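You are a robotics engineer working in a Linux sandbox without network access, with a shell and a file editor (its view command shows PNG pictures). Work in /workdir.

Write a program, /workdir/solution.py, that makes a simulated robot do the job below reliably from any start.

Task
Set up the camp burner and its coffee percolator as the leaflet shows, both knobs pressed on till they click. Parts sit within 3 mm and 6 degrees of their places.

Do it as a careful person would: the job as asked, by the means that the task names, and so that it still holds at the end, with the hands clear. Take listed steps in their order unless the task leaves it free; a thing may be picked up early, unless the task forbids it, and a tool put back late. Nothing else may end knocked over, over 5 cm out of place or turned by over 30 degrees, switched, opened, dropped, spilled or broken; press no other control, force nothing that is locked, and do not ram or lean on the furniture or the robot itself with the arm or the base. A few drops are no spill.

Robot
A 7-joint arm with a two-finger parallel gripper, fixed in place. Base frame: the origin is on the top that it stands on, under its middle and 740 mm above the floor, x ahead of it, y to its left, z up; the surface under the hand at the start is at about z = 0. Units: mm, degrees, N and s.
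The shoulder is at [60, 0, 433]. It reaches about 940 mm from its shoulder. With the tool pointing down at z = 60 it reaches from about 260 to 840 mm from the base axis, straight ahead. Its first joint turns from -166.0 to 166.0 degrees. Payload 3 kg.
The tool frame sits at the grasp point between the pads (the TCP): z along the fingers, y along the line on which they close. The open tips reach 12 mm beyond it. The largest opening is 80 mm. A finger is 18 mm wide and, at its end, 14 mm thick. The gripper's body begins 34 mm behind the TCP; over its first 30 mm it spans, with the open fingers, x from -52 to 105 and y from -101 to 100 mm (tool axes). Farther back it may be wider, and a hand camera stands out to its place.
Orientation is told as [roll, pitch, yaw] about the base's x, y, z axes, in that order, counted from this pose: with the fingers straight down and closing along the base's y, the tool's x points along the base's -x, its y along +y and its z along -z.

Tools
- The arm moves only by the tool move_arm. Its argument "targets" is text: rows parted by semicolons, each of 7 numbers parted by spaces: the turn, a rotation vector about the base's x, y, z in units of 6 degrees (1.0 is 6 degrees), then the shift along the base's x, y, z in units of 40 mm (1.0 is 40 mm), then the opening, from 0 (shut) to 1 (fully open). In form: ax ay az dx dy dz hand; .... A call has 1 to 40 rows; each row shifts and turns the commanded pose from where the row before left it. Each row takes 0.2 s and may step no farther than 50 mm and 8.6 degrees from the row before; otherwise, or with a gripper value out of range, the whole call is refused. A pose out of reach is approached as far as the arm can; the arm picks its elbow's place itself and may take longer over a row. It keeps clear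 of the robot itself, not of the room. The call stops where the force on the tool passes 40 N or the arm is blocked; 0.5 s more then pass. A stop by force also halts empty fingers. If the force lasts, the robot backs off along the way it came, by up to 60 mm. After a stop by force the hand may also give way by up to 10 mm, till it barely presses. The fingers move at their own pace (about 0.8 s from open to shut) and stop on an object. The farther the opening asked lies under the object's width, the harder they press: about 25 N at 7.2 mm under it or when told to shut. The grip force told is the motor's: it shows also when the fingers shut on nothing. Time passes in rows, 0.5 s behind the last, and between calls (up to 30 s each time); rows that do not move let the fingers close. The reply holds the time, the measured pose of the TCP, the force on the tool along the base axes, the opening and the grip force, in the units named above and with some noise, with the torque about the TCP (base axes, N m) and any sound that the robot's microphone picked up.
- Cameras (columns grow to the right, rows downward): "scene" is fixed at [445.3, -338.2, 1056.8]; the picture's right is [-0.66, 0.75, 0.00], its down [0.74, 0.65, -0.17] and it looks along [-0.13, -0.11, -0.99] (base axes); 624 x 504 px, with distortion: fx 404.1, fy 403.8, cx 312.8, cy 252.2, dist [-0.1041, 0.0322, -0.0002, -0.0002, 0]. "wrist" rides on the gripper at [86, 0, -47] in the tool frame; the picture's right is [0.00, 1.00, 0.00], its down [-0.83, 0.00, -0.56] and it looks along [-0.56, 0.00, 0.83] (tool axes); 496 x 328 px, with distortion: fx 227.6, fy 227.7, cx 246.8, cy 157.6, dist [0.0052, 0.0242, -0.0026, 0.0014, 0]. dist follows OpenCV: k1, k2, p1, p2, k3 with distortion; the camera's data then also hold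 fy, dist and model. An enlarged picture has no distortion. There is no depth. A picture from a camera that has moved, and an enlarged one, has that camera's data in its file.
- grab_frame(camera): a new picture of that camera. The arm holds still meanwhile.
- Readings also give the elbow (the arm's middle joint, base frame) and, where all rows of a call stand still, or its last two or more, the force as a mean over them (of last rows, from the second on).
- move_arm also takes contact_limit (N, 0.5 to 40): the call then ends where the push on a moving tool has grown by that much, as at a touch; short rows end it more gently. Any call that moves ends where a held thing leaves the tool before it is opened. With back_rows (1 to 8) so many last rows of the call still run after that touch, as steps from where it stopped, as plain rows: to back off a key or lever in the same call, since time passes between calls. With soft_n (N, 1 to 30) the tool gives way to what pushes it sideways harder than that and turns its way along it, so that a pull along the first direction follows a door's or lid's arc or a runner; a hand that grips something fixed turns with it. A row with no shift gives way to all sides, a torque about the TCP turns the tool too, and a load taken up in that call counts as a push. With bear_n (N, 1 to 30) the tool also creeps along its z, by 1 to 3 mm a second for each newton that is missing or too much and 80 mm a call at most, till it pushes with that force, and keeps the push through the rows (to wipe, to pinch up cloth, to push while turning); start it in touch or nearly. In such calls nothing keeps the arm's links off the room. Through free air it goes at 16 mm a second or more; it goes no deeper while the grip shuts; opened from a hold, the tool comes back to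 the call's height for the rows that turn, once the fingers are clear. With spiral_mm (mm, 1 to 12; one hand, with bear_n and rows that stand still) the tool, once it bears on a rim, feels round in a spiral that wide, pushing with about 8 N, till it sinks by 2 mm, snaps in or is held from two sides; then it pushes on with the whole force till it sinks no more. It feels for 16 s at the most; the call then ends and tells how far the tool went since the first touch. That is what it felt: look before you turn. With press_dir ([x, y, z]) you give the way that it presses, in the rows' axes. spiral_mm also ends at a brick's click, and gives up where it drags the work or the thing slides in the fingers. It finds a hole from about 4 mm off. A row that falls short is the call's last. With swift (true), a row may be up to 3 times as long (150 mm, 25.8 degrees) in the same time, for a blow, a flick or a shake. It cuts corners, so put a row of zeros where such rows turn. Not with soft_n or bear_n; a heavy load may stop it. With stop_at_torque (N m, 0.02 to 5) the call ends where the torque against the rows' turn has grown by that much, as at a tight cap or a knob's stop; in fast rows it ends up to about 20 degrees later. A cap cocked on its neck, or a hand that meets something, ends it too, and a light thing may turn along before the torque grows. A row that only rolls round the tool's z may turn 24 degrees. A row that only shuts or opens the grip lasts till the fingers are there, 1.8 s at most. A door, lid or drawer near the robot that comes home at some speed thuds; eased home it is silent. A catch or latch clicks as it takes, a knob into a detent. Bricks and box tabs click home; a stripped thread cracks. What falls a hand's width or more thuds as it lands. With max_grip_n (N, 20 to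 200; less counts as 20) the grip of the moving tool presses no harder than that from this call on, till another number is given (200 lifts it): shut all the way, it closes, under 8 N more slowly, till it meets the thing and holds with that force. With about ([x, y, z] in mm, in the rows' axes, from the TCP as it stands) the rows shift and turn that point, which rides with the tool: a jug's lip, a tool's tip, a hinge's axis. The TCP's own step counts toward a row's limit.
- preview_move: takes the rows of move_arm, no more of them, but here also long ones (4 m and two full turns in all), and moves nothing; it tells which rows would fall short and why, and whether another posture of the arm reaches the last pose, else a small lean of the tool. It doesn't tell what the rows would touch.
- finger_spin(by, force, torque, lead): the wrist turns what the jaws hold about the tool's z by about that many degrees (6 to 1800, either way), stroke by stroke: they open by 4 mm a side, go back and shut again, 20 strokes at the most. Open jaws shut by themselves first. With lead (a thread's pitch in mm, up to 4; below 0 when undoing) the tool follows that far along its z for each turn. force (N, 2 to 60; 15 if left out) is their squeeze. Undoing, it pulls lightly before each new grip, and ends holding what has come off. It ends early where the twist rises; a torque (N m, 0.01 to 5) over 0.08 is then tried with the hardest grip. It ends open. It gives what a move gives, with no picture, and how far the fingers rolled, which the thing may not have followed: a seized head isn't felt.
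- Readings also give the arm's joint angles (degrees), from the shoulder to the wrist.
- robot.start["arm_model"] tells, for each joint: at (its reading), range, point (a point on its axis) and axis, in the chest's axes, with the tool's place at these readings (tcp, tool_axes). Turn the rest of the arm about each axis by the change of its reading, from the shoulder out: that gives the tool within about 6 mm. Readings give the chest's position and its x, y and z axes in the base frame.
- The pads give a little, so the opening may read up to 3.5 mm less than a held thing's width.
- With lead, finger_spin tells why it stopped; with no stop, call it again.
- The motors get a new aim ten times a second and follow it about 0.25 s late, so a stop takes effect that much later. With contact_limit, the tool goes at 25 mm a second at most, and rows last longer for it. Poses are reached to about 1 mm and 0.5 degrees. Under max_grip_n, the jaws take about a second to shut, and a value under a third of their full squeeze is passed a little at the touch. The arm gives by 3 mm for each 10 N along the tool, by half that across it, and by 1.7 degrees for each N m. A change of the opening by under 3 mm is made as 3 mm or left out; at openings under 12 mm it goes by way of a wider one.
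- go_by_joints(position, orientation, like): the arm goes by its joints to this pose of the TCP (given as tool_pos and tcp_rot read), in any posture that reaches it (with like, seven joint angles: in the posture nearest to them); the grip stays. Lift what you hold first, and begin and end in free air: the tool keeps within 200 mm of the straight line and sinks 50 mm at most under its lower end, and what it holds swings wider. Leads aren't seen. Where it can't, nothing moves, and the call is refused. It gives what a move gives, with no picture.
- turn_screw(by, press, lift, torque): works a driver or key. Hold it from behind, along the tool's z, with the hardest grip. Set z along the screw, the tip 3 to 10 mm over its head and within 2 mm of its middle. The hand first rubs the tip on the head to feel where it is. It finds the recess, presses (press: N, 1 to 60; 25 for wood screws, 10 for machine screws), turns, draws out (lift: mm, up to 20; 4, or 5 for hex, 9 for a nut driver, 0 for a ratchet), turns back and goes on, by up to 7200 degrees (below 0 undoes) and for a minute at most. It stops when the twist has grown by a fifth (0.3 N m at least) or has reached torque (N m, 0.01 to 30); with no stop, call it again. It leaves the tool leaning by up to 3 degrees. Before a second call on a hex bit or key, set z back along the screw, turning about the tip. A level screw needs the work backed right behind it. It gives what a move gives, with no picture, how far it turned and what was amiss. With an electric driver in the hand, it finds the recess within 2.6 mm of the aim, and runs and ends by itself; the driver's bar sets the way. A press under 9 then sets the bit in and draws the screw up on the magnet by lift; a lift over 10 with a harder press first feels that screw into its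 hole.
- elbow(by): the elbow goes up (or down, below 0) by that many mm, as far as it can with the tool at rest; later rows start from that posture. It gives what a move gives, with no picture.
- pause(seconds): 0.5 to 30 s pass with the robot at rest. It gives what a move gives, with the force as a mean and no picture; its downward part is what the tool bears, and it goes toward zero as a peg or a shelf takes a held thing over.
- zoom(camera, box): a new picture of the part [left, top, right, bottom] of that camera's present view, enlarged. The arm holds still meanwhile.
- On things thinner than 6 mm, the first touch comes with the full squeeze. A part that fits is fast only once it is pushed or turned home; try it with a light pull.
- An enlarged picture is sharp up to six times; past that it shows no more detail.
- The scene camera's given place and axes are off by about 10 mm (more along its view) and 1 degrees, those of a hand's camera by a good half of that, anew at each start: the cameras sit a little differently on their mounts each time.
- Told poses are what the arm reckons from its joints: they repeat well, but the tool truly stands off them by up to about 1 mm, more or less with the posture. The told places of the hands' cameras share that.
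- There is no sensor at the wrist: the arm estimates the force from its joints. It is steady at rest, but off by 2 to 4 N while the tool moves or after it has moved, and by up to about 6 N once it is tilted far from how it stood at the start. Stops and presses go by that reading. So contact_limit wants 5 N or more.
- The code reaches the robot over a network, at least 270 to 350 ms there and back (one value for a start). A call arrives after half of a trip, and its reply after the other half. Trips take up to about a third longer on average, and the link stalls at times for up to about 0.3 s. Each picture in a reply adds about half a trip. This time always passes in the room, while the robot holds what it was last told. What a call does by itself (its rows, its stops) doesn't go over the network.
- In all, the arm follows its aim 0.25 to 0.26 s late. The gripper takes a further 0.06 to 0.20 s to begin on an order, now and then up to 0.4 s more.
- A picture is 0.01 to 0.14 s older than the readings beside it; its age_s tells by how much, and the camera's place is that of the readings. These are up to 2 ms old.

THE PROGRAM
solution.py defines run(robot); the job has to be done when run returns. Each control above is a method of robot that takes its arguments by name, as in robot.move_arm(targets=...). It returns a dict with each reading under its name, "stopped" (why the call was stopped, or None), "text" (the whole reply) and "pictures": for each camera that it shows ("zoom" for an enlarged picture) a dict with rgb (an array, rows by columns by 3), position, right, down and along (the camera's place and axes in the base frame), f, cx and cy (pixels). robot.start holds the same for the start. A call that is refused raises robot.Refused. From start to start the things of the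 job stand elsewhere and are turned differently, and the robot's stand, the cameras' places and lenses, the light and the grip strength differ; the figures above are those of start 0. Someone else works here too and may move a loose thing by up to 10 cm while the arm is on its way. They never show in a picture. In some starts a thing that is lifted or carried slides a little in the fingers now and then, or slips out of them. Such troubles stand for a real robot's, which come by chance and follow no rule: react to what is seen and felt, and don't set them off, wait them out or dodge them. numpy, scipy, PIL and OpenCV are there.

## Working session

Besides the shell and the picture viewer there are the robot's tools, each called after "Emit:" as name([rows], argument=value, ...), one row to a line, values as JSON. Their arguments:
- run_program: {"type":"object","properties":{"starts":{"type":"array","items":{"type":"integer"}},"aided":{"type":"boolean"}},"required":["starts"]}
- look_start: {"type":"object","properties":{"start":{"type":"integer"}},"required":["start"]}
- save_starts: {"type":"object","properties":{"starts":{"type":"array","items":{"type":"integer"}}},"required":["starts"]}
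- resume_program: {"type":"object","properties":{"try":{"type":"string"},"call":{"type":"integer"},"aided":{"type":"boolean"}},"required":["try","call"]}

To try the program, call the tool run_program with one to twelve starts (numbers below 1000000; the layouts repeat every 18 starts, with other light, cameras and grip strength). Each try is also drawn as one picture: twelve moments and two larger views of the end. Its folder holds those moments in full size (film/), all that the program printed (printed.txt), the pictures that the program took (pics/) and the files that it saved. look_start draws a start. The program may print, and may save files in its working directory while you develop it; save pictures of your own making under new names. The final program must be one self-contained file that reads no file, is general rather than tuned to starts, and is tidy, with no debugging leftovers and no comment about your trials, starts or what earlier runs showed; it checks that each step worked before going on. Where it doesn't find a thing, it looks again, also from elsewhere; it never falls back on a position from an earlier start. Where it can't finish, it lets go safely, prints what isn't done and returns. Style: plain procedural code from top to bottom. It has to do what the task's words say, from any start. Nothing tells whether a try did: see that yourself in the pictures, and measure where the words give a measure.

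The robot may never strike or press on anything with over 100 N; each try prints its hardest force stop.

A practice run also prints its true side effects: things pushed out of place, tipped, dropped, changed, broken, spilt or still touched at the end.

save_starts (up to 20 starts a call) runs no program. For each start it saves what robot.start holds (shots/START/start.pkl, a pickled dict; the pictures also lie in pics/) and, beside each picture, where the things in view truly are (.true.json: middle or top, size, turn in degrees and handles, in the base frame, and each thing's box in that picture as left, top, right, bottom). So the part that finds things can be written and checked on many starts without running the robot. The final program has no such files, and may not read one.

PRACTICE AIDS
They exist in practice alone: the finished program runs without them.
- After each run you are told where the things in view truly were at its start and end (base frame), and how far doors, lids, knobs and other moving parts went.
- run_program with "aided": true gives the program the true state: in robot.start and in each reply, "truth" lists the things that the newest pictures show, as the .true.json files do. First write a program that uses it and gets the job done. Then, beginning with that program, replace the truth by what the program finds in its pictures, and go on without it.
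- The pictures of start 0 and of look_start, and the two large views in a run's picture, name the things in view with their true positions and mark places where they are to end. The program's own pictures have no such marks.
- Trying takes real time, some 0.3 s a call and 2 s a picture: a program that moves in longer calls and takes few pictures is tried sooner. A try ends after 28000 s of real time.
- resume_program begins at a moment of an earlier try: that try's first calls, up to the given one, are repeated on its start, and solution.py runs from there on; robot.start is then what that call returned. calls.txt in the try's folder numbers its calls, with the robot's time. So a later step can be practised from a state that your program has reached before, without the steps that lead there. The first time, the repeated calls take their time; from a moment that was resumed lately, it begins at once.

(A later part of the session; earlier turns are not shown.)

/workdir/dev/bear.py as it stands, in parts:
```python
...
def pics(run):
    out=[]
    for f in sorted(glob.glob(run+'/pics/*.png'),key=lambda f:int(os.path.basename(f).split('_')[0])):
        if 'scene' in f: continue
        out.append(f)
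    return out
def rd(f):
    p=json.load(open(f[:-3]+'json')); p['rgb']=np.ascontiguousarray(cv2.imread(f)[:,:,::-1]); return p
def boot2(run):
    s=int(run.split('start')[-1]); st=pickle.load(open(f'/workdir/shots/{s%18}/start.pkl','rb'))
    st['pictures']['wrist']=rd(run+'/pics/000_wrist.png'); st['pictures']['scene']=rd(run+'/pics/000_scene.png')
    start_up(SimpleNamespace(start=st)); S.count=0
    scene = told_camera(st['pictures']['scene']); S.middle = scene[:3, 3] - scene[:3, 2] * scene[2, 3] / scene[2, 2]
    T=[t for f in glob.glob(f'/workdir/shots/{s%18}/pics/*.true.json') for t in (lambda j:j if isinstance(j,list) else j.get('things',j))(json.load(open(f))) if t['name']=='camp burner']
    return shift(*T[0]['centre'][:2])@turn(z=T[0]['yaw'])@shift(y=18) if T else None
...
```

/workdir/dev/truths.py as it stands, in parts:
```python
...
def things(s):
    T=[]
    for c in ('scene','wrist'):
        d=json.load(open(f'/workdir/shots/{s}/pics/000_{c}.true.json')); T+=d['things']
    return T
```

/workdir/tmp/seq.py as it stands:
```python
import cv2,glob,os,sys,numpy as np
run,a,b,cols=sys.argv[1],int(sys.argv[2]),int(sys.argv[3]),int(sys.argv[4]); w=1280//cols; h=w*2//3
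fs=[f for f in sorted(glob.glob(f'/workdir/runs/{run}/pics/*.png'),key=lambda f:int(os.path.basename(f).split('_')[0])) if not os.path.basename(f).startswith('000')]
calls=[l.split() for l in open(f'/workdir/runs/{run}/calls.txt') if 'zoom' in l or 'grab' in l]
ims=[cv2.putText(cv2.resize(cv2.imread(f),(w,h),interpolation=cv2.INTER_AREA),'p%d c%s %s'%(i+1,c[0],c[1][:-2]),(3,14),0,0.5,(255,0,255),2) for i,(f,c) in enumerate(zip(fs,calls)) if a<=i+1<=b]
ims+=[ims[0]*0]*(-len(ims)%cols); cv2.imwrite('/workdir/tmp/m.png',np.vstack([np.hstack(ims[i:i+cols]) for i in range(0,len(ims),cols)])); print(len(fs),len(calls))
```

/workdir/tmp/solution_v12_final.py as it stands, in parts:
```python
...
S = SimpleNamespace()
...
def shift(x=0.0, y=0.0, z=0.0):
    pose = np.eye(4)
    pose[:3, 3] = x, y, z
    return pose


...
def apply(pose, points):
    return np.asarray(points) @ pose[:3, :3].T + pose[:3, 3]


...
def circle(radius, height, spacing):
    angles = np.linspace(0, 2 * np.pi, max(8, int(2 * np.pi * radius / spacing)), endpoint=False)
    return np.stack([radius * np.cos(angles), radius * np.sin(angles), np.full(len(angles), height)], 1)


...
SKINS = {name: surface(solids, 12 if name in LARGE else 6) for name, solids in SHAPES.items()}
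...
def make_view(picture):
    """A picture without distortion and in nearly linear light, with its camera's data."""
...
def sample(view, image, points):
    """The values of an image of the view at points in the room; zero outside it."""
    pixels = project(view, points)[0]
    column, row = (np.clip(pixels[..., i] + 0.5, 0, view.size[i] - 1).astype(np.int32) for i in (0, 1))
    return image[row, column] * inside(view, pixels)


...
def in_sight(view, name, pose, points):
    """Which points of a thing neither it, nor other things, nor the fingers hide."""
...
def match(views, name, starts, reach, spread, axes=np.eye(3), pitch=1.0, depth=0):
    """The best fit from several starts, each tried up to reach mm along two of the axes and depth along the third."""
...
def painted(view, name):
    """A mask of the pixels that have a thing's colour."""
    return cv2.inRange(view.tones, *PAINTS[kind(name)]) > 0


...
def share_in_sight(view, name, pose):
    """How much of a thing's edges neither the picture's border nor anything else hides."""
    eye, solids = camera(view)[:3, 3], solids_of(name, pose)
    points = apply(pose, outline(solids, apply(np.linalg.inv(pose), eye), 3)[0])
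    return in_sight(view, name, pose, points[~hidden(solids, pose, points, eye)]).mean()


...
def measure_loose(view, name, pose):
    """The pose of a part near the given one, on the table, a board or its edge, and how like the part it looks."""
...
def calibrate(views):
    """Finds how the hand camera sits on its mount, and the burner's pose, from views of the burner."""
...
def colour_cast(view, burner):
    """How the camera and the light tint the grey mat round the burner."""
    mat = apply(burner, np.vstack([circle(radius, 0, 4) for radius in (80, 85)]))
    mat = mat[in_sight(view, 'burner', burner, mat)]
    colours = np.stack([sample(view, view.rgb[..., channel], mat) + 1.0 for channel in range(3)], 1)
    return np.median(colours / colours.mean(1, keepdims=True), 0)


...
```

View /workdir/tmp/m.png

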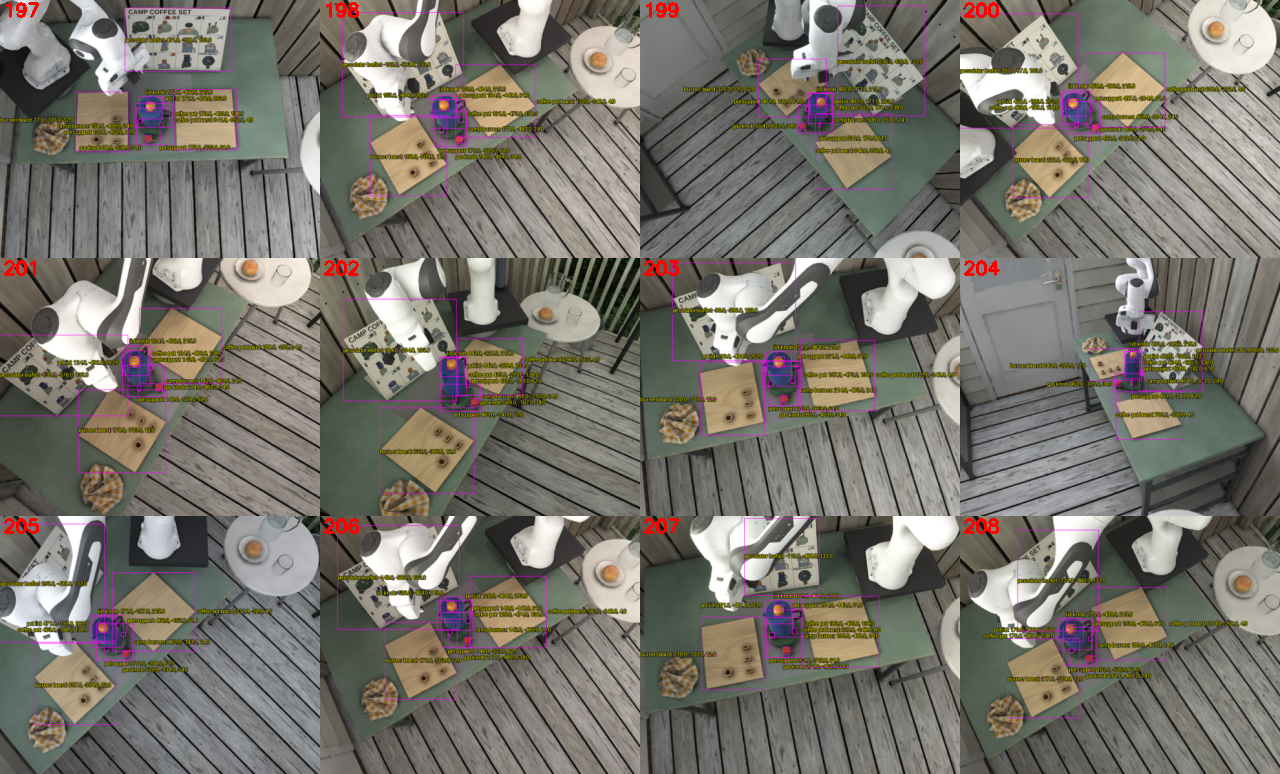

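Emit:
run_program(starts=[209,210,211,212,213,214,215,216,217,218,219,222])

```text
start 209: the program ran to its end; ended at 869 s after 411 calls; force stops 1, the hardest at 40 N; side effects: none; picture: runs/077_start209/film.png
truly, at the start (base frame, mm): camp burner middle [150.0, -481.0, 24.0], turned 93.0 degrees; burner head middle [74.0, -640.0, 21.0], turned 128.0 degrees; burner cap middle [46.0, -743.0, 16.0], turned 61.0 degrees; pot support middle [255.0, -640.0, 35.0], turned 98.0 degrees; pot support middle [205.0, -646.0, 35.0], turned 98.0 degrees; pot support middle [155.0, -653.0, 35.0], turned 98.0 degrees; coffee pot middle [100.0, -293.0, 68.0], turned 120.0 degrees; pump stem middle [158.0, -777.0, 68.0], turned 98.0 degrees; coffee basket middle [165.0, -156.0, 27.0], turned 90.0 degrees; spreader plate middle [272.0, -120.0, 14.0], turned 102.0 degrees; pot lid middle [245.0, -308.0, 19.0], turned 90.0 degrees; gas knob middle [288.0, -652.0, 16.0], turned -89.0 degrees; lid knob middle [223.0, -781.0, 21.0], turned 88.0 degrees; percolator leaflet middle [-139.0, -364.0, 133.0], turned 90.0 degrees; burner board middle [163.0, -710.0, 12.0], turned 98.0 degrees; coffee pot board middle [170.0, -248.0, 4.0], turned 90.0 degrees
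truly, at the end (base frame, mm): camp burner middle [150.0, -481.0, 24.0], turned 93.0 degrees; pot support middle [152.0, -443.0, 61.0], turned 63.0 degrees; pot support middle [155.0, -518.0, 61.0], turned -57.0 degrees; pot support middle [89.0, -484.0, 61.0], turned -177.0 degrees; coffee pot middle [131.0, -469.0, 138.0], turned 93.0 degrees; pot lid middle [131.0, -480.0, 203.0], turned 35.0 degrees; gas knob middle [222.0, -477.0, 34.0], turned 93.0 degrees; lid knob middle [131.0, -480.0, 215.0], turned -59.0 degrees; burner board middle [163.0, -710.0, 12.0], turned 98.0 degrees; percolator leaflet middle [-139.0, -364.0, 133.0], turned 90.0 degrees; coffee pot board middle [170.0, -248.0, 4.0], turned 90.0 degrees
The lid didn't come up in the fingers; looking for it again.

start 210: the program ran to its end; ended at 1901 s after 621 calls; force stops 0; side effects: none; picture: runs/077_start210/film.png
truly, at the start (base frame, mm): camp burner middle [162.0, -493.0, 24.0], turned -50.0 degrees; burner head middle [109.0, -308.0, 21.0], turned 135.0 degrees; burner cap middle [-131.0, -339.0, 16.0], turned -62.0 degrees; pot support middle [-16.0, -438.0, 35.0], turned -47.0 degrees; pot support middle [21.0, -404.0, 35.0], turned -47.0 degrees; pot support middle [57.0, -370.0, 35.0], turned -47.0 degrees; coffee pot middle [364.0, -576.0, 68.0], turned -13.0 degrees; pump stem middle [56.0, -243.0, 68.0], turned 16.0 degrees; coffee basket middle [420.0, -717.0, 27.0], turned -43.0 degrees; spreader plate middle [303.0, -758.0, 14.0], turned 12.0 degrees; pot lid middle [231.0, -653.0, 19.0], turned -142.0 degrees; gas knob middle [-72.0, -305.0, 16.0], turned 172.0 degrees; lid knob middle [6.0, -191.0, 21.0], turned -35.0 degrees; burner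 board middle [18.0, -328.0, 12.0], turned -47.0 degrees; percolator leaflet middle [423.0, -266.0, 133.0], turned -34.0 degrees
truly, at the end (base frame, mm): camp burner middle [162.0, -493.0, 24.0], turned -50.0 degrees; pot support middle [183.0, -525.0, 61.0], turned -80.0 degrees; pot support middle [135.0, -466.0, 61.0], turned 160.0 degrees; coffee pot middle [183.0, -489.0, 138.0], turned -50.0 degrees; pump stem middle [177.0, -480.0, 142.0], turned 55.0 degrees; coffee basket middle [420.0, -717.0, 27.0], turned -43.0 degrees; spreader plate middle [303.0, -758.0, 14.0], turned 12.0 degrees; pot lid middle [231.0, -653.0, 19.0], turned -142.0 degrees; gas knob middle [107.0, -539.0, 34.0], turned -13.0 degrees; lid knob middle [6.0, -191.0, 21.0], turned -35.0 degrees; coffee pot board middle [350.0, -658.0, 4.0], turned -43.0 degrees
Not done: basket, spreader plate, lid, lid knob

start 211: the program ran to its end; ended at 820 s after 396 calls; force stops 0; side effects: none; picture: runs/077_start211/film.png
truly, at the start (base frame, mm): camp burner middle [479.0, -178.0, 24.0], turned -179.0 degrees; burner head middle [175.0, -314.0, 22.0], turned -123.0 degrees; burner cap middle [164.0, -224.0, 16.0], turned -76.0 degrees; pot support middle [280.0, -337.0, 35.0], turned -8.0 degrees; pot support middle [287.0, -288.0, 35.0], turned -8.0 degrees; pot support middle [294.0, -238.0, 35.0], turned -8.0 degrees; coffee pot middle [656.0, -150.0, 68.0], turned 30.0 degrees; pump stem middle [324.0, -116.0, 68.0], turned -134.0 degrees; coffee basket middle [794.0, -215.0, 27.0], turned 0.0 degrees; spreader plate middle [803.0, -345.0, 14.0], turned -163.0 degrees; pot lid middle [642.0, -295.0, 19.0], turned 0.0 degrees; gas knob middle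 [174.0, -89.0, 16.0], turned -45.0 degrees; lid knob middle [247.0, -152.0, 21.0], turned -76.0 degrees; burner board middle [237.0, -230.0, 12.0], turned -8.0 degrees; yellow cloth middle [13.0, -274.0, 19.0], its own corners [[4.0, -279.0, 1.0], [99.0, -268.0, 6.0], [94.0, -253.0, 23.0], [-61.0, -348.0, 1.0]], 29% lying open
truly, at the end (base frame, mm): camp burner middle [479.0, -178.0, 24.0], turned -179.0 degrees; pot support middle [517.0, -174.0, 61.0], turned 31.0 degrees; pot support middle [480.0, -240.0, 61.0], turned -89.0 degrees; coffee pot middle [468.0, -197.0, 138.0], turned -179.0 degrees; pot lid middle [480.0, -197.0, 203.0], turned -29.0 degrees; gas knob middle [478.0, -106.0, 34.0], turned 0.0 degrees; lid knob middle [480.0, -197.0, 215.0], turned -60.0 degrees; coffee pot board middle [702.0, -220.0, 4.0], turned 0.0 degrees; percolator leaflet middle [508.0, 75.0, 133.0], turned 3.0 degrees; burner board middle [237.0, -230.0, 12.0], turned -8.0 degrees

start 212: the program ran to its end; ended at 771 s after 387 calls; force stops 0; side effects: none; picture: runs/077_start212/film.png
truly, at the start (base frame, mm): camp burner middle [461.0, -215.0, 24.0], turned 6.0 degrees; burner head middle [206.0, -298.0, 23.0], turned -3.0 degrees; burner cap middle [141.0, -198.0, 16.0], turned -125.0 degrees; pot support middle [283.0, -312.0, 35.0], turned -3.0 degrees; pot support middle [286.0, -262.0, 35.0], turned -3.0 degrees; pot support middle [288.0, -212.0, 35.0], turned -3.0 degrees; coffee pot middle [663.0, -139.0, 68.0], turned 26.0 degrees; pump stem middle [293.0, -83.0, 68.0], turned 163.0 degrees; coffee basket middle [795.0, -214.0, 27.0], turned -4.0 degrees; spreader plate middle [760.0, -327.0, 14.0], turned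 153.0 degrees; pot lid middle [638.0, -283.0, 19.0], turned -4.0 degrees; gas knob middle [229.0, -75.0, 16.0], turned -20.0 degrees; lid knob middle [224.0, -163.0, 21.0], turned 33.0 degrees; burner board middle [231.0, -209.0, 12.0], turned -3.0 degrees; percolator leaflet middle [505.0, 140.0, 133.0], turned 3.0 degrees; coffee pot board middle [703.0, -213.0, 4.0], turned -4.0 degrees
truly, at the end (base frame, mm): camp burner middle [461.0, -215.0, 24.0], turned 6.0 degrees; burner head middle [459.0, -197.0, 48.0], turned -13.0 degrees; pot support middle [499.0, -215.0, 61.0], turned -25.0 degrees; pot support middle [424.0, -222.0, 61.0], turned -144.0 degrees; pot support middle [455.0, -153.0, 61.0], turned 95.0 degrees; coffee pot middle [471.0, -196.0, 138.0], turned 5.0 degrees; pot lid middle [460.0, -197.0, 203.0], turned 121.0 degrees; gas knob middle [468.0, -286.0, 34.0], turned -105.0 degrees; lid knob middle [460.0, -197.0, 215.0], turned 53.0 degrees; burner board middle [231.0, -209.0, 12.0], turned -3.0 degrees; percolator leaflet middle [505.0, 140.0, 133.0], turned 3.0 degrees; coffee pot board middle [703.0, -213.0, 4.0], turned -4.0 degrees

start 213: the program ran to its end; ended at 824 s after 402 calls; force stops 1, the hardest at 45 N; side effects: none; picture: runs/077_start213/film.png
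truly, at the start (base frame, mm): camp burner middle [487.0, -193.0, 24.0], turned 130.0 degrees; burner head middle [801.0, -303.0, 21.0], turned 124.0 degrees; burner cap middle [568.0, -297.0, 16.0], turned -79.0 degrees; pot support middle [713.0, -219.0, 35.0], turned 131.0 degrees; pot support middle [675.0, -251.0, 35.0], turned 131.0 degrees; pot support middle [637.0, -284.0, 35.0], turned 131.0 degrees; coffee pot middle [289.0, -121.0, 68.0], turned 166.0 degrees; pump stem middle [578.0, -461.0, 64.0], turned -60.0 degrees; coffee basket middle [237.0, 22.0, 27.0], turned 136.0 degrees; spreader plate middle [315.0, 133.0, 14.0], turned -160.0 degrees; pot lid middle [436.0, -2.0, 19.0], turned 94.0 degrees; gas knob middle [742.0, -410.0, 16.0], turned -129.0 degrees; lid knob middle [514.0, -361.0, 19.0], turned -149.0 degrees; percolator leaflet middle [309.0, -471.0, 133.0], turned 130.0 degrees; coffee pot board middle [306.0, -39.0, 4.0], turned 136.0 degrees
truly, at the end (base frame, mm): camp burner middle [487.0, -193.0, 24.0], turned 130.0 degrees; burner head middle [474.0, -205.0, 48.0], turned -107.0 degrees; pot support middle [466.0, -163.0, 61.0], turned 99.0 degrees; pot support middle [514.0, -220.0, 61.0], turned -20.0 degrees; pot support middle [441.0, -232.0, 61.0], turned -140.0 degrees; coffee pot middle [467.0, -198.0, 138.0], turned 129.0 degrees; pot lid middle [474.0, -207.0, 203.0], turned -153.0 degrees; gas knob middle [543.0, -147.0, 34.0], turned 120.0 degrees; lid knob middle [474.0, -207.0, 215.0], turned -81.0 degrees; percolator leaflet middle [309.0, -471.0, 133.0], turned 130.0 degrees; burner board middle [674.0, -328.0, 12.0], turned 131.0 degrees; coffee pot board middle [306.0, -39.0, 4.0], turned 136.0 degrees

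start 214: the program ran to its end; ended at 780 s after 393 calls; force stops 0; side effects: none; picture: runs/077_start214/film.png
truly, at the start (base frame, mm): camp burner middle [145.0, -485.0, 24.0], turned 90.0 degrees; burner head middle [118.0, -641.0, 21.0], turned 50.0 degrees; burner cap middle [159.0, -788.0, 16.0], turned -109.0 degrees; pot support middle [283.0, -659.0, 35.0], turned 89.0 degrees; pot support middle [233.0, -658.0, 35.0], turned 89.0 degrees; pot support middle [183.0, -657.0, 35.0], turned 89.0 degrees; coffee pot middle [42.0, -337.0, 68.0], turned 175.0 degrees; pump stem middle [23.0, -808.0, 64.0], turned 157.0 degrees; coffee basket middle [165.0, -156.0, 27.0], turned 90.0 degrees; spreader plate middle [295.0, -162.0, 14.0], turned 148.0 degrees; pot lid middle [249.0, -335.0, 19.0], turned 143.0 degrees; gas knob middle [314.0, -690.0, 16.0], turned 4.0 degrees; lid knob middle [218.0, -608.0, 21.0], turned 100.0 degrees; coffee pot board middle [170.0, -248.0, 4.0], turned 90.0 degrees; percolator leaflet middle [-169.0, -454.0, 133.0], turned 83.0 degrees; burner board middle [182.0, -714.0, 12.0], turned 89.0 degrees
truly, at the end (base frame, mm): camp burner middle [145.0, -485.0, 24.0], turned 90.0 degrees; pot support middle [149.0, -448.0, 61.0], turned 60.0 degrees; pot support middle [148.0, -523.0, 61.0], turned -60.0 degrees; pot support middle [84.0, -485.0, 61.0], turned 180.0 degrees; coffee pot middle [126.0, -475.0, 138.0], turned 90.0 degrees; pot lid middle [126.0, -486.0, 203.0], turned 98.0 degrees; gas knob middle [217.0, -485.0, 34.0], turned 5.0 degrees; lid knob middle [126.0, -486.0, 215.0], turned 144.0 degrees; percolator leaflet middle [-169.0, -454.0, 133.0], turned 83.0 degrees;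 burner board middle [182.0, -714.0, 12.0], turned 89.0 degrees; coffee pot board middle [170.0, -248.0, 4.0], turned 90.0 degrees

start 215: the program ran to its end; ended at 758 s after 386 calls; force stops 0; side effects: none; picture: runs/077_start215/film.png
truly, at the start (base frame, mm): camp burner middle [158.0, -499.0, 24.0], turned -57.0 degrees; burner head middle [-61.0, -377.0, 23.0], turned -45.0 degrees; burner cap middle [-29.0, -308.0, 16.0], turned 177.0 degrees; pot support middle [-14.0, -439.0, 35.0], turned -45.0 degrees; pot support middle [22.0, -403.0, 35.0], turned -45.0 degrees; pot support middle [57.0, -368.0, 35.0], turned -45.0 degrees; coffee pot middle [359.0, -570.0, 68.0], turned -15.0 degrees; pump stem middle [128.0, -334.0, 68.0], turned 134.0 degrees; coffee basket middle [410.0, -713.0, 27.0], turned -45.0 degrees; spreader plate middle [329.0, -788.0, 14.0], turned 72.0 degrees; pot lid middle [200.0, -681.0, 19.0], turned -52.0 degrees; gas knob middle [-72.0, -446.0, 12.0], turned 79.0 degrees; lid knob middle [90.0, -227.0, 21.0], turned -140.0 degrees; percolator leaflet middle [491.0, -330.0, 133.0], turned -47.0 degrees; coffee pot board middle [341.0, -652.0, 4.0], turned -45.0 degrees; burner board middle [16.0, -327.0, 12.0], turned -45.0 degrees
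truly, at the end (base frame, mm): camp burner middle [158.0, -499.0, 24.0], turned -57.0 degrees; pot support middle [175.0, -533.0, 61.0], turned -86.0 degrees; pot support middle [135.0, -470.0, 61.0], turned 153.0 degrees; pot support middle [211.0, -467.0, 61.0], turned 33.0 degrees; coffee pot middle [180.0, -499.0, 138.0], turned -57.0 degrees; pot lid middle [174.0, -491.0, 203.0], turned -94.0 degrees; gas knob middle [98.0, -538.0, 34.0], turned 65.0 degrees; lid knob middle [174.0, -491.0, 215.0], turned 178.0 degrees; burner board middle [17.0, -327.0, 12.0], turned -45.0 degrees; percolator leaflet middle [491.0, -330.0, 133.0], turned -47.0 degrees; coffee pot board middle [341.0, -652.0, 4.0], turned -45.0 degrees

start 216: the program ran to its end; ended at 812 s after 399 calls; force stops 0; side effects: none; picture: runs/077_start216/film.png
truly, at the start (base frame, mm): camp burner middle [177.0, -487.0, 24.0], turned 84.0 degrees; burner head middle [93.0, -807.0, 21.0], turned 120.0 degrees; burner cap middle [216.0, -722.0, 16.0], turned 163.0 degrees; pot support middle [268.0, -651.0, 35.0], turned 90.0 degrees; pot support middle [218.0, -651.0, 35.0], turned 90.0 degrees; pot support middle [168.0, -651.0, 35.0], turned 90.0 degrees; coffee pot middle [100.0, -293.0, 68.0], turned 120.0 degrees; pump stem middle [35.0, -670.0, 68.0], turned 177.0 degrees; coffee basket middle [165.0, -156.0, 27.0], turned 90.0 degrees; spreader plate middle [298.0, -130.0, 14.0], turned 91.0 degrees; pot lid middle [245.0, -308.0, 19.0], turned 90.0 degrees; gas knob middle [115.0, -623.0, 16.0], turned -137.0 degrees; lid knob middle [23.0, -785.0, 18.0], turned -96.0 degrees; coffee pot board middle [170.0, -248.0, 4.0], turned 90.0 degrees
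truly, at the end (base frame, mm): camp burner middle [177.0, -487.0, 24.0], turned 84.0 degrees; pot support middle [184.0, -450.0, 61.0], turned 54.0 degrees; pot support middle [176.0, -524.0, 61.0], turned -66.0 degrees; pot support middle [116.0, -480.0, 61.0], turned 175.0 degrees; coffee pot middle [160.0, -474.0, 138.0], turned 83.0 degrees; pot lid middle [159.0, -485.0, 203.0], turned 83.0 degrees; gas knob middle [249.0, -494.0, 34.0], turned 21.0 degrees; lid knob middle [159.0, -485.0, 215.0], turned 169.0 degrees; percolator leaflet middle [-132.0, -503.0, 133.0], turned 88.0 degrees; burner board middle [168.0, -709.0, 12.0], turned 90.0 degrees; coffee pot board middle [170.0, -248.0, 4.0], turned 90.0 degrees

start 217: the program ran to its end; ended at 782 s after 399 calls; force stops 0; side effects: none; picture: runs/077_start217/film.png
truly, at the start (base frame, mm): camp burner middle [506.0, 157.0, 24.0], turned 41.0 degrees; burner head middle [484.0, -18.0, 13.0], turned -148.0 degrees; burner cap middle [177.0, 63.0, 16.0], turned 60.0 degrees; pot support middle [437.0, 3.0, 35.0], turned 45.0 degrees; pot support middle [401.0, 39.0, 35.0], turned 45.0 degrees; pot support middle [366.0, 74.0, 35.0], turned 45.0 degrees; coffee pot middle [461.0, 356.0, 66.0], turned 46.0 degrees; pump stem middle [320.0, 163.0, 68.0], turned 155.0 degrees; coffee basket middle [715.0, 416.0, 27.0], turned 38.0 degrees; spreader plate middle [798.0, 362.0, 14.0], turned 114.0 degrees; pot lid middle [664.0, 234.0, 19.0], turned 111.0 degrees; gas knob middle [231.0, 27.0, 16.0], turned -174.0 degrees; burner board middle [325.0, 33.0, 12.0], turned 45.0 degrees
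truly, at the end (base frame, mm): camp burner middle [506.0, 157.0, 24.0], turned 41.0 degrees; pot support middle [537.0, 180.0, 61.0], turned 12.0 degrees; pot support middle [481.0, 129.0, 61.0], turned -108.0 degrees; pot support middle [466.0, 203.0, 61.0], turned 132.0 degrees; coffee pot middle [503.0, 179.0, 138.0], turned 42.0 degrees; pot lid middle [495.0, 172.0, 203.0], turned 168.0 degrees; gas knob middle [554.0, 103.0, 34.0], turned 169.0 degrees; lid knob middle [495.0, 172.0, 215.0], turned 110.0 degrees; burner board middle [324.0, 34.0, 12.0], turned 45.0 degrees; percolator leaflet middle [236.0, 416.0, 133.0], turned 35.0 degrees; coffee pot board middle [646.0, 356.0, 4.0], turned 38.0 degrees

start 218: the program ran to its end; ended at 870 s after 408 calls; force stops 0; side effects: none; picture: runs/077_start218/film.png
truly, at the start (base frame, mm): camp burner middle [459.0, -204.0, 24.0], turned 4.0 degrees; burner head middle [200.0, -123.0, 21.0], turned 91.0 degrees; burner cap middle [209.0, -366.0, 13.0], turned -39.0 degrees; pot support middle [280.0, -321.0, 35.0], turned 0.0 degrees; pot support middle [280.0, -271.0, 35.0], turned 0.0 degrees; pot support middle [280.0, -221.0, 35.0], turned 0.0 degrees; coffee pot middle [650.0, -164.0, 68.0], turned 33.0 degrees; pump stem middle [287.0, -136.0, 68.0], turned 0.0 degrees; coffee basket middle [790.0, -223.0, 27.0], turned 3.0 degrees; spreader plate middle [800.0, -310.0, 14.0], turned -175.0 degrees; pot lid middle [620.0, -345.0, 19.0], turned -40.0 degrees; gas knob middle [146.0, -147.0, 16.0], turned -107.0 degrees; lid knob middle [277.0, -73.0, 18.0], turned 22.0 degrees; percolator leaflet middle [396.0, 88.0, 133.0], turned -1.0 degrees; coffee pot board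 middle [699.0, -232.0, 4.0], turned 3.0 degrees; burner board middle [222.0, -222.0, 12.0], turned 0.0 degrees
truly, at the end (base frame, mm): camp burner middle [459.0, -204.0, 24.0], turned 4.0 degrees; pot support middle [497.0, -205.0, 61.0], turned -26.0 degrees; pot support middle [422.0, -210.0, 61.0], turned -145.0 degrees; pot support middle [454.0, -143.0, 61.0], turned 94.0 degrees; coffee pot middle [468.0, -183.0, 138.0], turned 5.0 degrees; pot lid middle [458.0, -184.0, 203.0], turned -65.0 degrees; gas knob middle [465.0, -275.0, 34.0], turned -88.0 degrees; lid knob middle [458.0, -184.0, 215.0], turned 87.0 degrees; percolator leaflet middle [396.0, 88.0, 133.0], turned -1.0 degrees; burner board middle [222.0, -222.0, 12.0], turned 0.0 degrees; coffee pot board middle [699.0, -232.0, 4.0], turned 3.0 degrees

start 219: the program ran to its end; ended at 1059 s after 414 calls; force stops 1, the hardest at 40 N; side effects: none; picture: runs/077_start219/film.png
truly, at the start (base frame, mm): camp burner middle [142.0, -489.0, 24.0], turned 95.0 degrees; burner head middle [269.0, -722.0, 23.0], turned 90.0 degrees; burner cap middle [139.0, -809.0, 16.0], turned 72.0 degrees; pot support middle [278.0, -645.0, 35.0], turned 90.0 degrees; pot support middle [228.0, -645.0, 35.0], turned 90.0 degrees; pot support middle [178.0, -645.0, 35.0], turned 90.0 degrees; coffee pot middle [116.0, -297.0, 68.0], turned 118.0 degrees; pump stem middle [93.0, -638.0, 68.0], turned 90.0 degrees; coffee basket middle [187.0, -163.0, 27.0], turned 88.0 degrees; spreader plate middle [283.0, -199.0, 14.0], turned 88.0 degrees; pot lid middle [292.0, -329.0, 19.0], turned 124.0 degrees; gas knob middle [228.0, -806.0, 16.0], turned 59.0 degrees; lid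 knob middle [73.0, -701.0, 21.0], turned 134.0 degrees; percolator leaflet middle [-139.0, -576.0, 133.0], turned 80.0 degrees
truly, at the end (base frame, mm): camp burner middle [142.0, -489.0, 24.0], turned 95.0 degrees; pot support middle [143.0, -451.0, 61.0], turned 65.0 degrees; pot support middle [149.0, -527.0, 61.0], turned -55.0 degrees; pot support middle [82.0, -495.0, 61.0], turned -175.0 degrees; coffee pot middle [124.0, -480.0, 138.0], turned 95.0 degrees; pot lid middle [124.0, -492.0, 203.0], turned 86.0 degrees; gas knob middle [214.0, -483.0, 34.0], turned -25.0 degrees; lid knob middle [124.0, -492.0, 215.0], turned -101.0 degrees; percolator leaflet middle [-139.0, -576.0, 133.0], turned 80.0 degrees; burner board middle [179.0, -703.0, 12.0], turned 90.0 degrees; coffee pot board middle [188.0, -255.0, 4.0], turned 88.0 degrees

start 222: the program ran to its end; ended at 778 s after 392 calls; force stops 0; side effects: none; picture: runs/077_start222/film.png
truly, at the start (base frame, mm): camp burner middle [454.0, -203.0, 24.0], turned 0.0 degrees; burner head middle [223.0, -310.0, 23.0], turned 0.0 degrees; burner cap middle [156.0, -205.0, 16.0], turned -4.0 degrees; pot support middle [300.0, -320.0, 35.0], turned 0.0 degrees; pot support middle [300.0, -270.0, 35.0], turned 0.0 degrees; pot support middle [300.0, -220.0, 35.0], turned 0.0 degrees; coffee pot middle [666.0, -134.0, 68.0], turned 28.0 degrees; pump stem middle [220.0, -59.0, 64.0], turned -84.0 degrees; coffee basket middle [801.0, -204.0, 27.0], turned -2.0 degrees; spreader plate middle [824.0, -335.0, 14.0], turned -78.0 degrees; pot lid middle [602.0, -303.0, 19.0], turned -88.0 degrees; gas knob middle [369.0, -352.0, 12.0], turned 105.0 degrees; lid knob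 middle [342.0, -169.0, 21.0], turned -106.0 degrees; percolator leaflet middle [381.0, 90.0, 133.0], turned 5.0 degrees; coffee pot board middle [709.0, -206.0, 4.0], turned -2.0 degrees
truly, at the end (base frame, mm): camp burner middle [454.0, -203.0, 24.0], turned 0.0 degrees; pot support middle [492.0, -207.0, 61.0], turned -30.0 degrees; pot support middle [417.0, -207.0, 61.0], turned -150.0 degrees; pot support middle [454.0, -141.0, 61.0], turned 90.0 degrees; coffee pot middle [465.0, -185.0, 138.0], turned 0.0 degrees; pot lid middle [453.0, -186.0, 203.0], turned -118.0 degrees; gas knob middle [454.0, -275.0, 34.0], turned 4.0 degrees; lid knob middle [453.0, -186.0, 215.0], turned -62.0 degrees; percolator leaflet middle [381.0, 90.0, 133.0], turned 5.0 degrees; burner board middle [243.0, -221.0, 12.0], turned 0.0 degrees; coffee pot board middle [709.0, -206.0, 4.0], turned -2.0 degrees
```

```bash
cd /workdir; awk 'NR>=215 && NR<340 {printf "%s:%s:%s ", $1,$2,substr($4,1,2)} END{print ""}' runs/077_start210/calls.txt; python3 tmp/seq.py 077_start210 66 121 8
```

```text
215:412.9:mo 216:417.7:mo 217:419.9:mo 218:420.2:zo 219:427.5:mo 220:429.8:mo 221:430.0:zo 222:433.8:mo 223:436.0:mo 224:436.3:zo 225:444.9:mo 226:447.1:mo 227:447.4:gr 228:448.0:zo 229:452.5:mo 230:454.7:mo 231:455.0:pr 232:455.3:zo 233:458.6:mo 234:460.2:mo 235:462.0:mo 236:463.4:mo 237:465.8:mo 238:470.9:mo 239:473.1:mo 240:473.4:zo 241:474.0:zo 242:475.7:mo 243:482.5:mo 244:483.9:mo 245:485.6:mo 246:486.8:mo 247:489.6:mo 248:489.9:zo 249:494.0:mo 250:496.2:mo 251:496.5:gr 252:497.1:zo 253:502.1:mo 254:504.4:mo 255:504.7:pr 256:505.0:zo 257:508.9:mo 258:511.0:mo 259:513.2:mo 260:513.5:gr 261:530.2:zo 262:534.3:zo 263:538.6:zo 264:545.8:mo 265:548.0:mo 266:548.3:zo 267:552.1:mo 268:554.4:mo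 269:554.7:zo 270:561.9:mo 271:564.1:mo 272:564.5:zo 273:578.9:mo 274:581.1:mo 275:581.5:gr 276:582.0:zo 277:592.9:mo 278:595.1:mo 279:595.4:pr 280:595.7:zo 281:599.7:mo 282:601.8:mo 283:604.0:mo 284:604.3:gr 285:620.4:zo 286:624.8:zo 287:628.5:zo 288:635.8:mo 289:638.0:mo 290:638.4:zo 291:642.3:mo 292:644.5:mo 293:644.8:zo 294:652.1:mo 295:654.3:mo 296:654.6:zo 297:670.1:mo 298:672.4:mo 299:672.7:gr 300:673.2:zo 301:684.2:mo 302:685.2:mo 303:687.5:mo 304:687.8:pr 305:688.1:zo 306:692.0:mo 307:693.9:mo 308:696.1:mo 309:696.4:gr 310:711.1:zo 311:715.3:zo 312:719.6:zo 313:727.0:mo 314:729.2:mo 315:729.5:zo 316:733.3:mo 317:735.5:mo 318:735.8:zo 319:743.1:mo 320:745.3:mo 321:745.6:zo 322:760.8:mo 323:763.0:mo 324:763.3:gr 325:763.8:zo 326:775.0:mo 327:776.0:mo 328:778.2:mo 329:778.5:pr 330:778.8:zo 331:782.8:mo 332:785.1:mo 333:787.3:mo 334:788.8:mo 335:789.1:gr 336:803.1:zo 337:807.3:zo 338:811.4:zo 339:818.4:mo 
234 234
```

View /workdir/tmp/m.png

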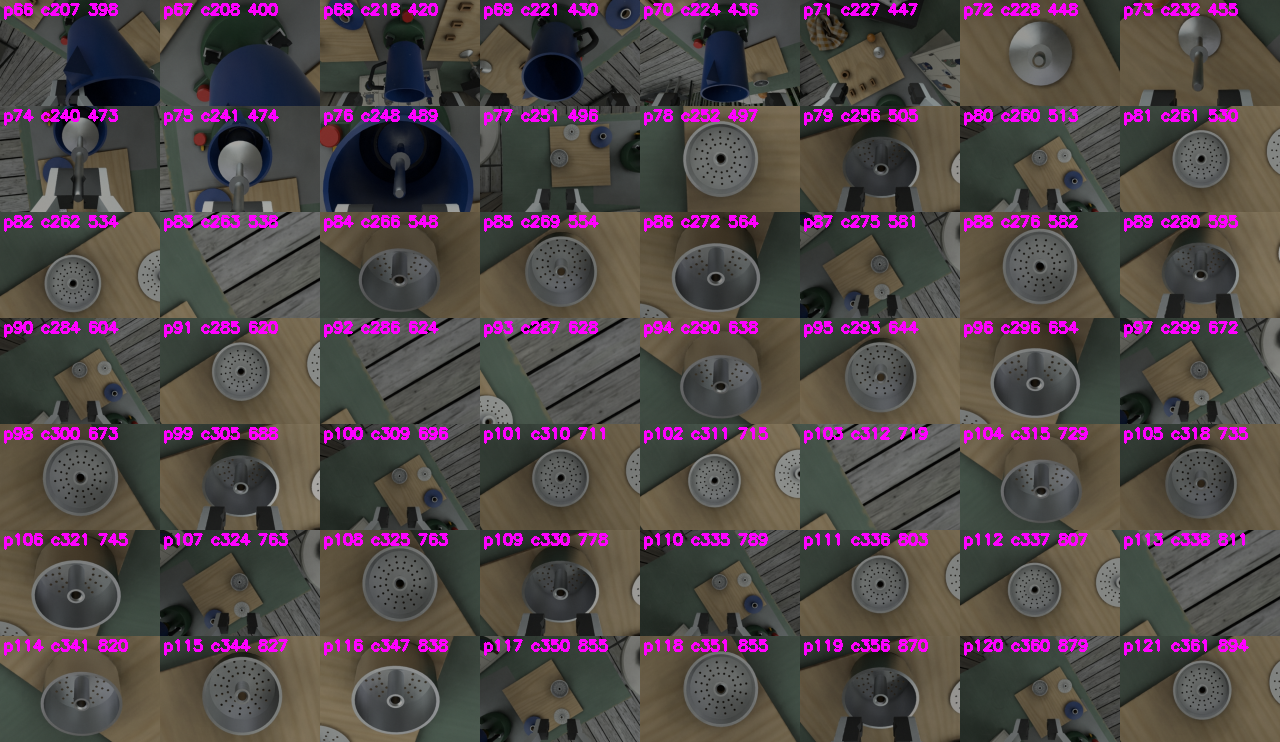

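```bash
cd /workdir && cat > tmp/k1.py <<'EOF'
src=open('/workdir/dev/bear.py').read().split("if __name__")[0]; exec(src)
def note(*a): pass
run='/workdir/runs/077_start210'; B=boot2(run); F=pics(run)[1:]
Z=[f for f in F if 'zoom' in f][:5]; V=[make_view(rd(f)) for f in Z]; S.things['burner']=B; calibrate(V); S.cast=colour_cast(V[0],S.things['burner']); print(S.cast)
cast=S.cast.copy()
for gain in (1,1.25,1.5):
  S.cast=cast/gain
  for n in (78,79,89,99,109):
    S.width=22; v=make_view(rd(F[n-1])); pose,score=measure_loose(v,'basket',shift(420,-717,8))
    q=match([v],'basket',[pose],1,[1]*6)[1]; skin=SKINS['basket']; skin=skin[in_sight(v,'basket',pose,apply(pose,skin))]; P=apply(pose,skin*[.9,.9,1])
    print(gain,n,'score %.2f q %.2f colour %.2f sight %.2f'%(score,q,sample(v,painted(v,'basket'),P).mean(),share_in_sight(v,'basket',pose)),'V',np.percentile(sample(v,v.tones[...,2],P),[25,50,75]).round(2),'S',np.percentile(sample(v,v.tones[...,1],P),[25,50,75]).round(2))
EOF
cat > tmp/k2.py <<'EOF'
src=open('/workdir/dev/bear.py').read().split("if __name__")[0]; exec(src)
out=[]
for run in sorted(glob.glob('/workdir/runs/06[4-9]_start*')+glob.glob('/workdir/runs/07[467]_start*')):
    try:
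        B=boot2(run); v=make_view(rd([f for f in pics(run) if 'zoom' in f][0]))
    except Exception as e: continue
    mat = apply(B, np.vstack([circle(radius, 0, 4) for radius in (80, 85)])); mat = mat[in_sight(v, 'burner', B, mat)]
    c=np.stack([sample(v, v.rgb[..., k], mat) + 1.0 for k in range(3)], 1); out.append((round(float(np.median(c.mean(1)))),int(run[-3:])))
print(sorted(out))
EOF
python3 tmp/k1.py > tmp/o1 2>&1 & python3 tmp/k2.py > tmp/o2 2>&1; wait; cat tmp/o1 tmp/o2
```

```text
[0.98387097 1.0212766  0.99460881]
1 78 score 0.96 q 0.97 colour 0.84 sight 1.00 V [0.34 0.38 0.42] S [0.01 0.02 0.03]
1 79 score 0.08 q 0.79 colour 0.06 sight 1.00 V [0.14 0.19 0.23] S [0.04 0.06 0.1 ]
1 89 score 0.35 q 0.82 colour 0.23 sight 1.00 V [0.19 0.24 0.28] S [0.04 0.06 0.08]
1 99 score 0.32 q 0.81 colour 0.22 sight 1.00 V [0.17 0.23 0.27] S [0.04 0.06 0.09]
1 109 score 0.19 q 0.81 colour 0.13 sight 1.00 V [0.16 0.21 0.25] S [0.04 0.06 0.1 ]
1.25 78 score 0.96 q 0.97 colour 0.87 sight 1.00 V [0.43 0.47 0.52] S [0.01 0.02 0.03]
1.25 79 score 0.39 q 0.79 colour 0.27 sight 1.00 V [0.17 0.24 0.28] S [0.04 0.06 0.1 ]
1.25 89 score 0.82 q 0.82 colour 0.57 sight 1.00 V [0.24 0.3  0.35] S [0.04 0.06 0.08]
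1.25 99 score 0.76 q 0.81 colour 0.51 sight 1.00 V [0.21 0.29 0.34] S [0.04 0.06 0.09]
1.25 109 score 0.59 q 0.81 colour 0.40 sight 1.00 V [0.2  0.27 0.31] S [0.04 0.06 0.1 ]
1.5 78 score 0.96 q 0.97 colour 0.87 sight 1.00 V [0.52 0.56 0.62] S [0.01 0.02 0.03]
1.5 79 score 0.75 q 0.79 colour 0.52 sight 1.00 V [0.21 0.29 0.34] S [0.04 0.06 0.1 ]
1.5 89 score 0.82 q 0.82 colour 0.71 sight 1.00 V [0.28 0.36 0.42] S [0.04 0.06 0.08]
1.5 99 score 0.81 q 0.81 colour 0.64 sight 1.00 V [0.25 0.34 0.41] S [0.04 0.06 0.09]
1.5 109 score 0.81 q 0.81 colour 0.60 sight 1.00 V [0.24 0.32 0.37] S [0.04 0.06 0.1 ]
[(62, 210), (76, 182), (77, 193), (79, 136), (80, 213), (83, 140), (83, 154), (84, 150), (84, 199), (86, 202), (87, 143), (88, 142), (89, 129), (90, 194), (91, 128), (91, 155), (91, 190), (93, 167), (93, 177), (93, 189), (93, 219), (94, 173), (94, 215), (94, 222), (95, 184), (95, 206), (95, 208), (96, 125), (96, 127), (96, 132), (97, 145), (97, 205), (98, 133), (98, 137), (98, 144), (98, 168), (98, 212), (99, 152), (99, 156), (99, 164), (99, 178), (100, 201), (100, 209), (100, 218), (101, 131), (101, 174), (102, 149), (103, 191), (103, 204), (104, 135), (104, 141), (104, 146), (105, 157), (106, 181), (107, 161), (107, 163), (107, 166), (107, 179), (107, 186), (107, 195), (108, 170), (108, 176), (108, 207), (109, 138), (110, 216), (111, 185), (111, 187), (111, 192), (111, 196), (112, 180), (112, 183), (112, 188), (113, 172), (113, 197), (114, 153), (114, 214), (116, 148), (116, 169), (118, 151), (118, 158), (118, 198), (119, 147), (119, 200), (120, 217), (121, 171), (122, 134), (123, 175), (126, 165), (127, 139), (128, 162), (128, 203), (128, 211), (132, 160), (136, 130), (142, 126)]
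```

```bash
cd /workdir && cmp solution.py tmp/solution_v12_final.py && echo same; grep -n "cast" src/*.py; wc solution.py
```

```text
same
src/c_arm.py:58:    joints = np.clip(np.broadcast_to(joints, (len(tools), 7)), low, high)
src/d_vision.py:21:    balanced = np.minimum(rgb / S.cast, 255 / S.cast.max()).astype(np.float32) / 255
src/e_find.py:63:def colour_cast(view, burner):
src/e_find.py:78:    S.mount_error, S.cast = np.eye(4), np.ones(3)
src/e_find.py:110:    S.things['burner'], S.middle, S.cast = burner, burner[:3, 3] * [1, 1, 0], colour_cast(*found)
src/e_find.py:111:    note('cast', S.cast.round(2))  #dev
src/f_job.py:85:    return -tools[..., :3, 2] if fallen(name) else np.broadcast_to(S.things[name][:3, 2], tools.shape[:-2] + (3,))
src/f_job.py:139:    way_up, costs = np.broadcast_to(way_up, (len(tools), 3)), np.full(len(tools), np.inf)
 2026 13085 99547 solution.py
```

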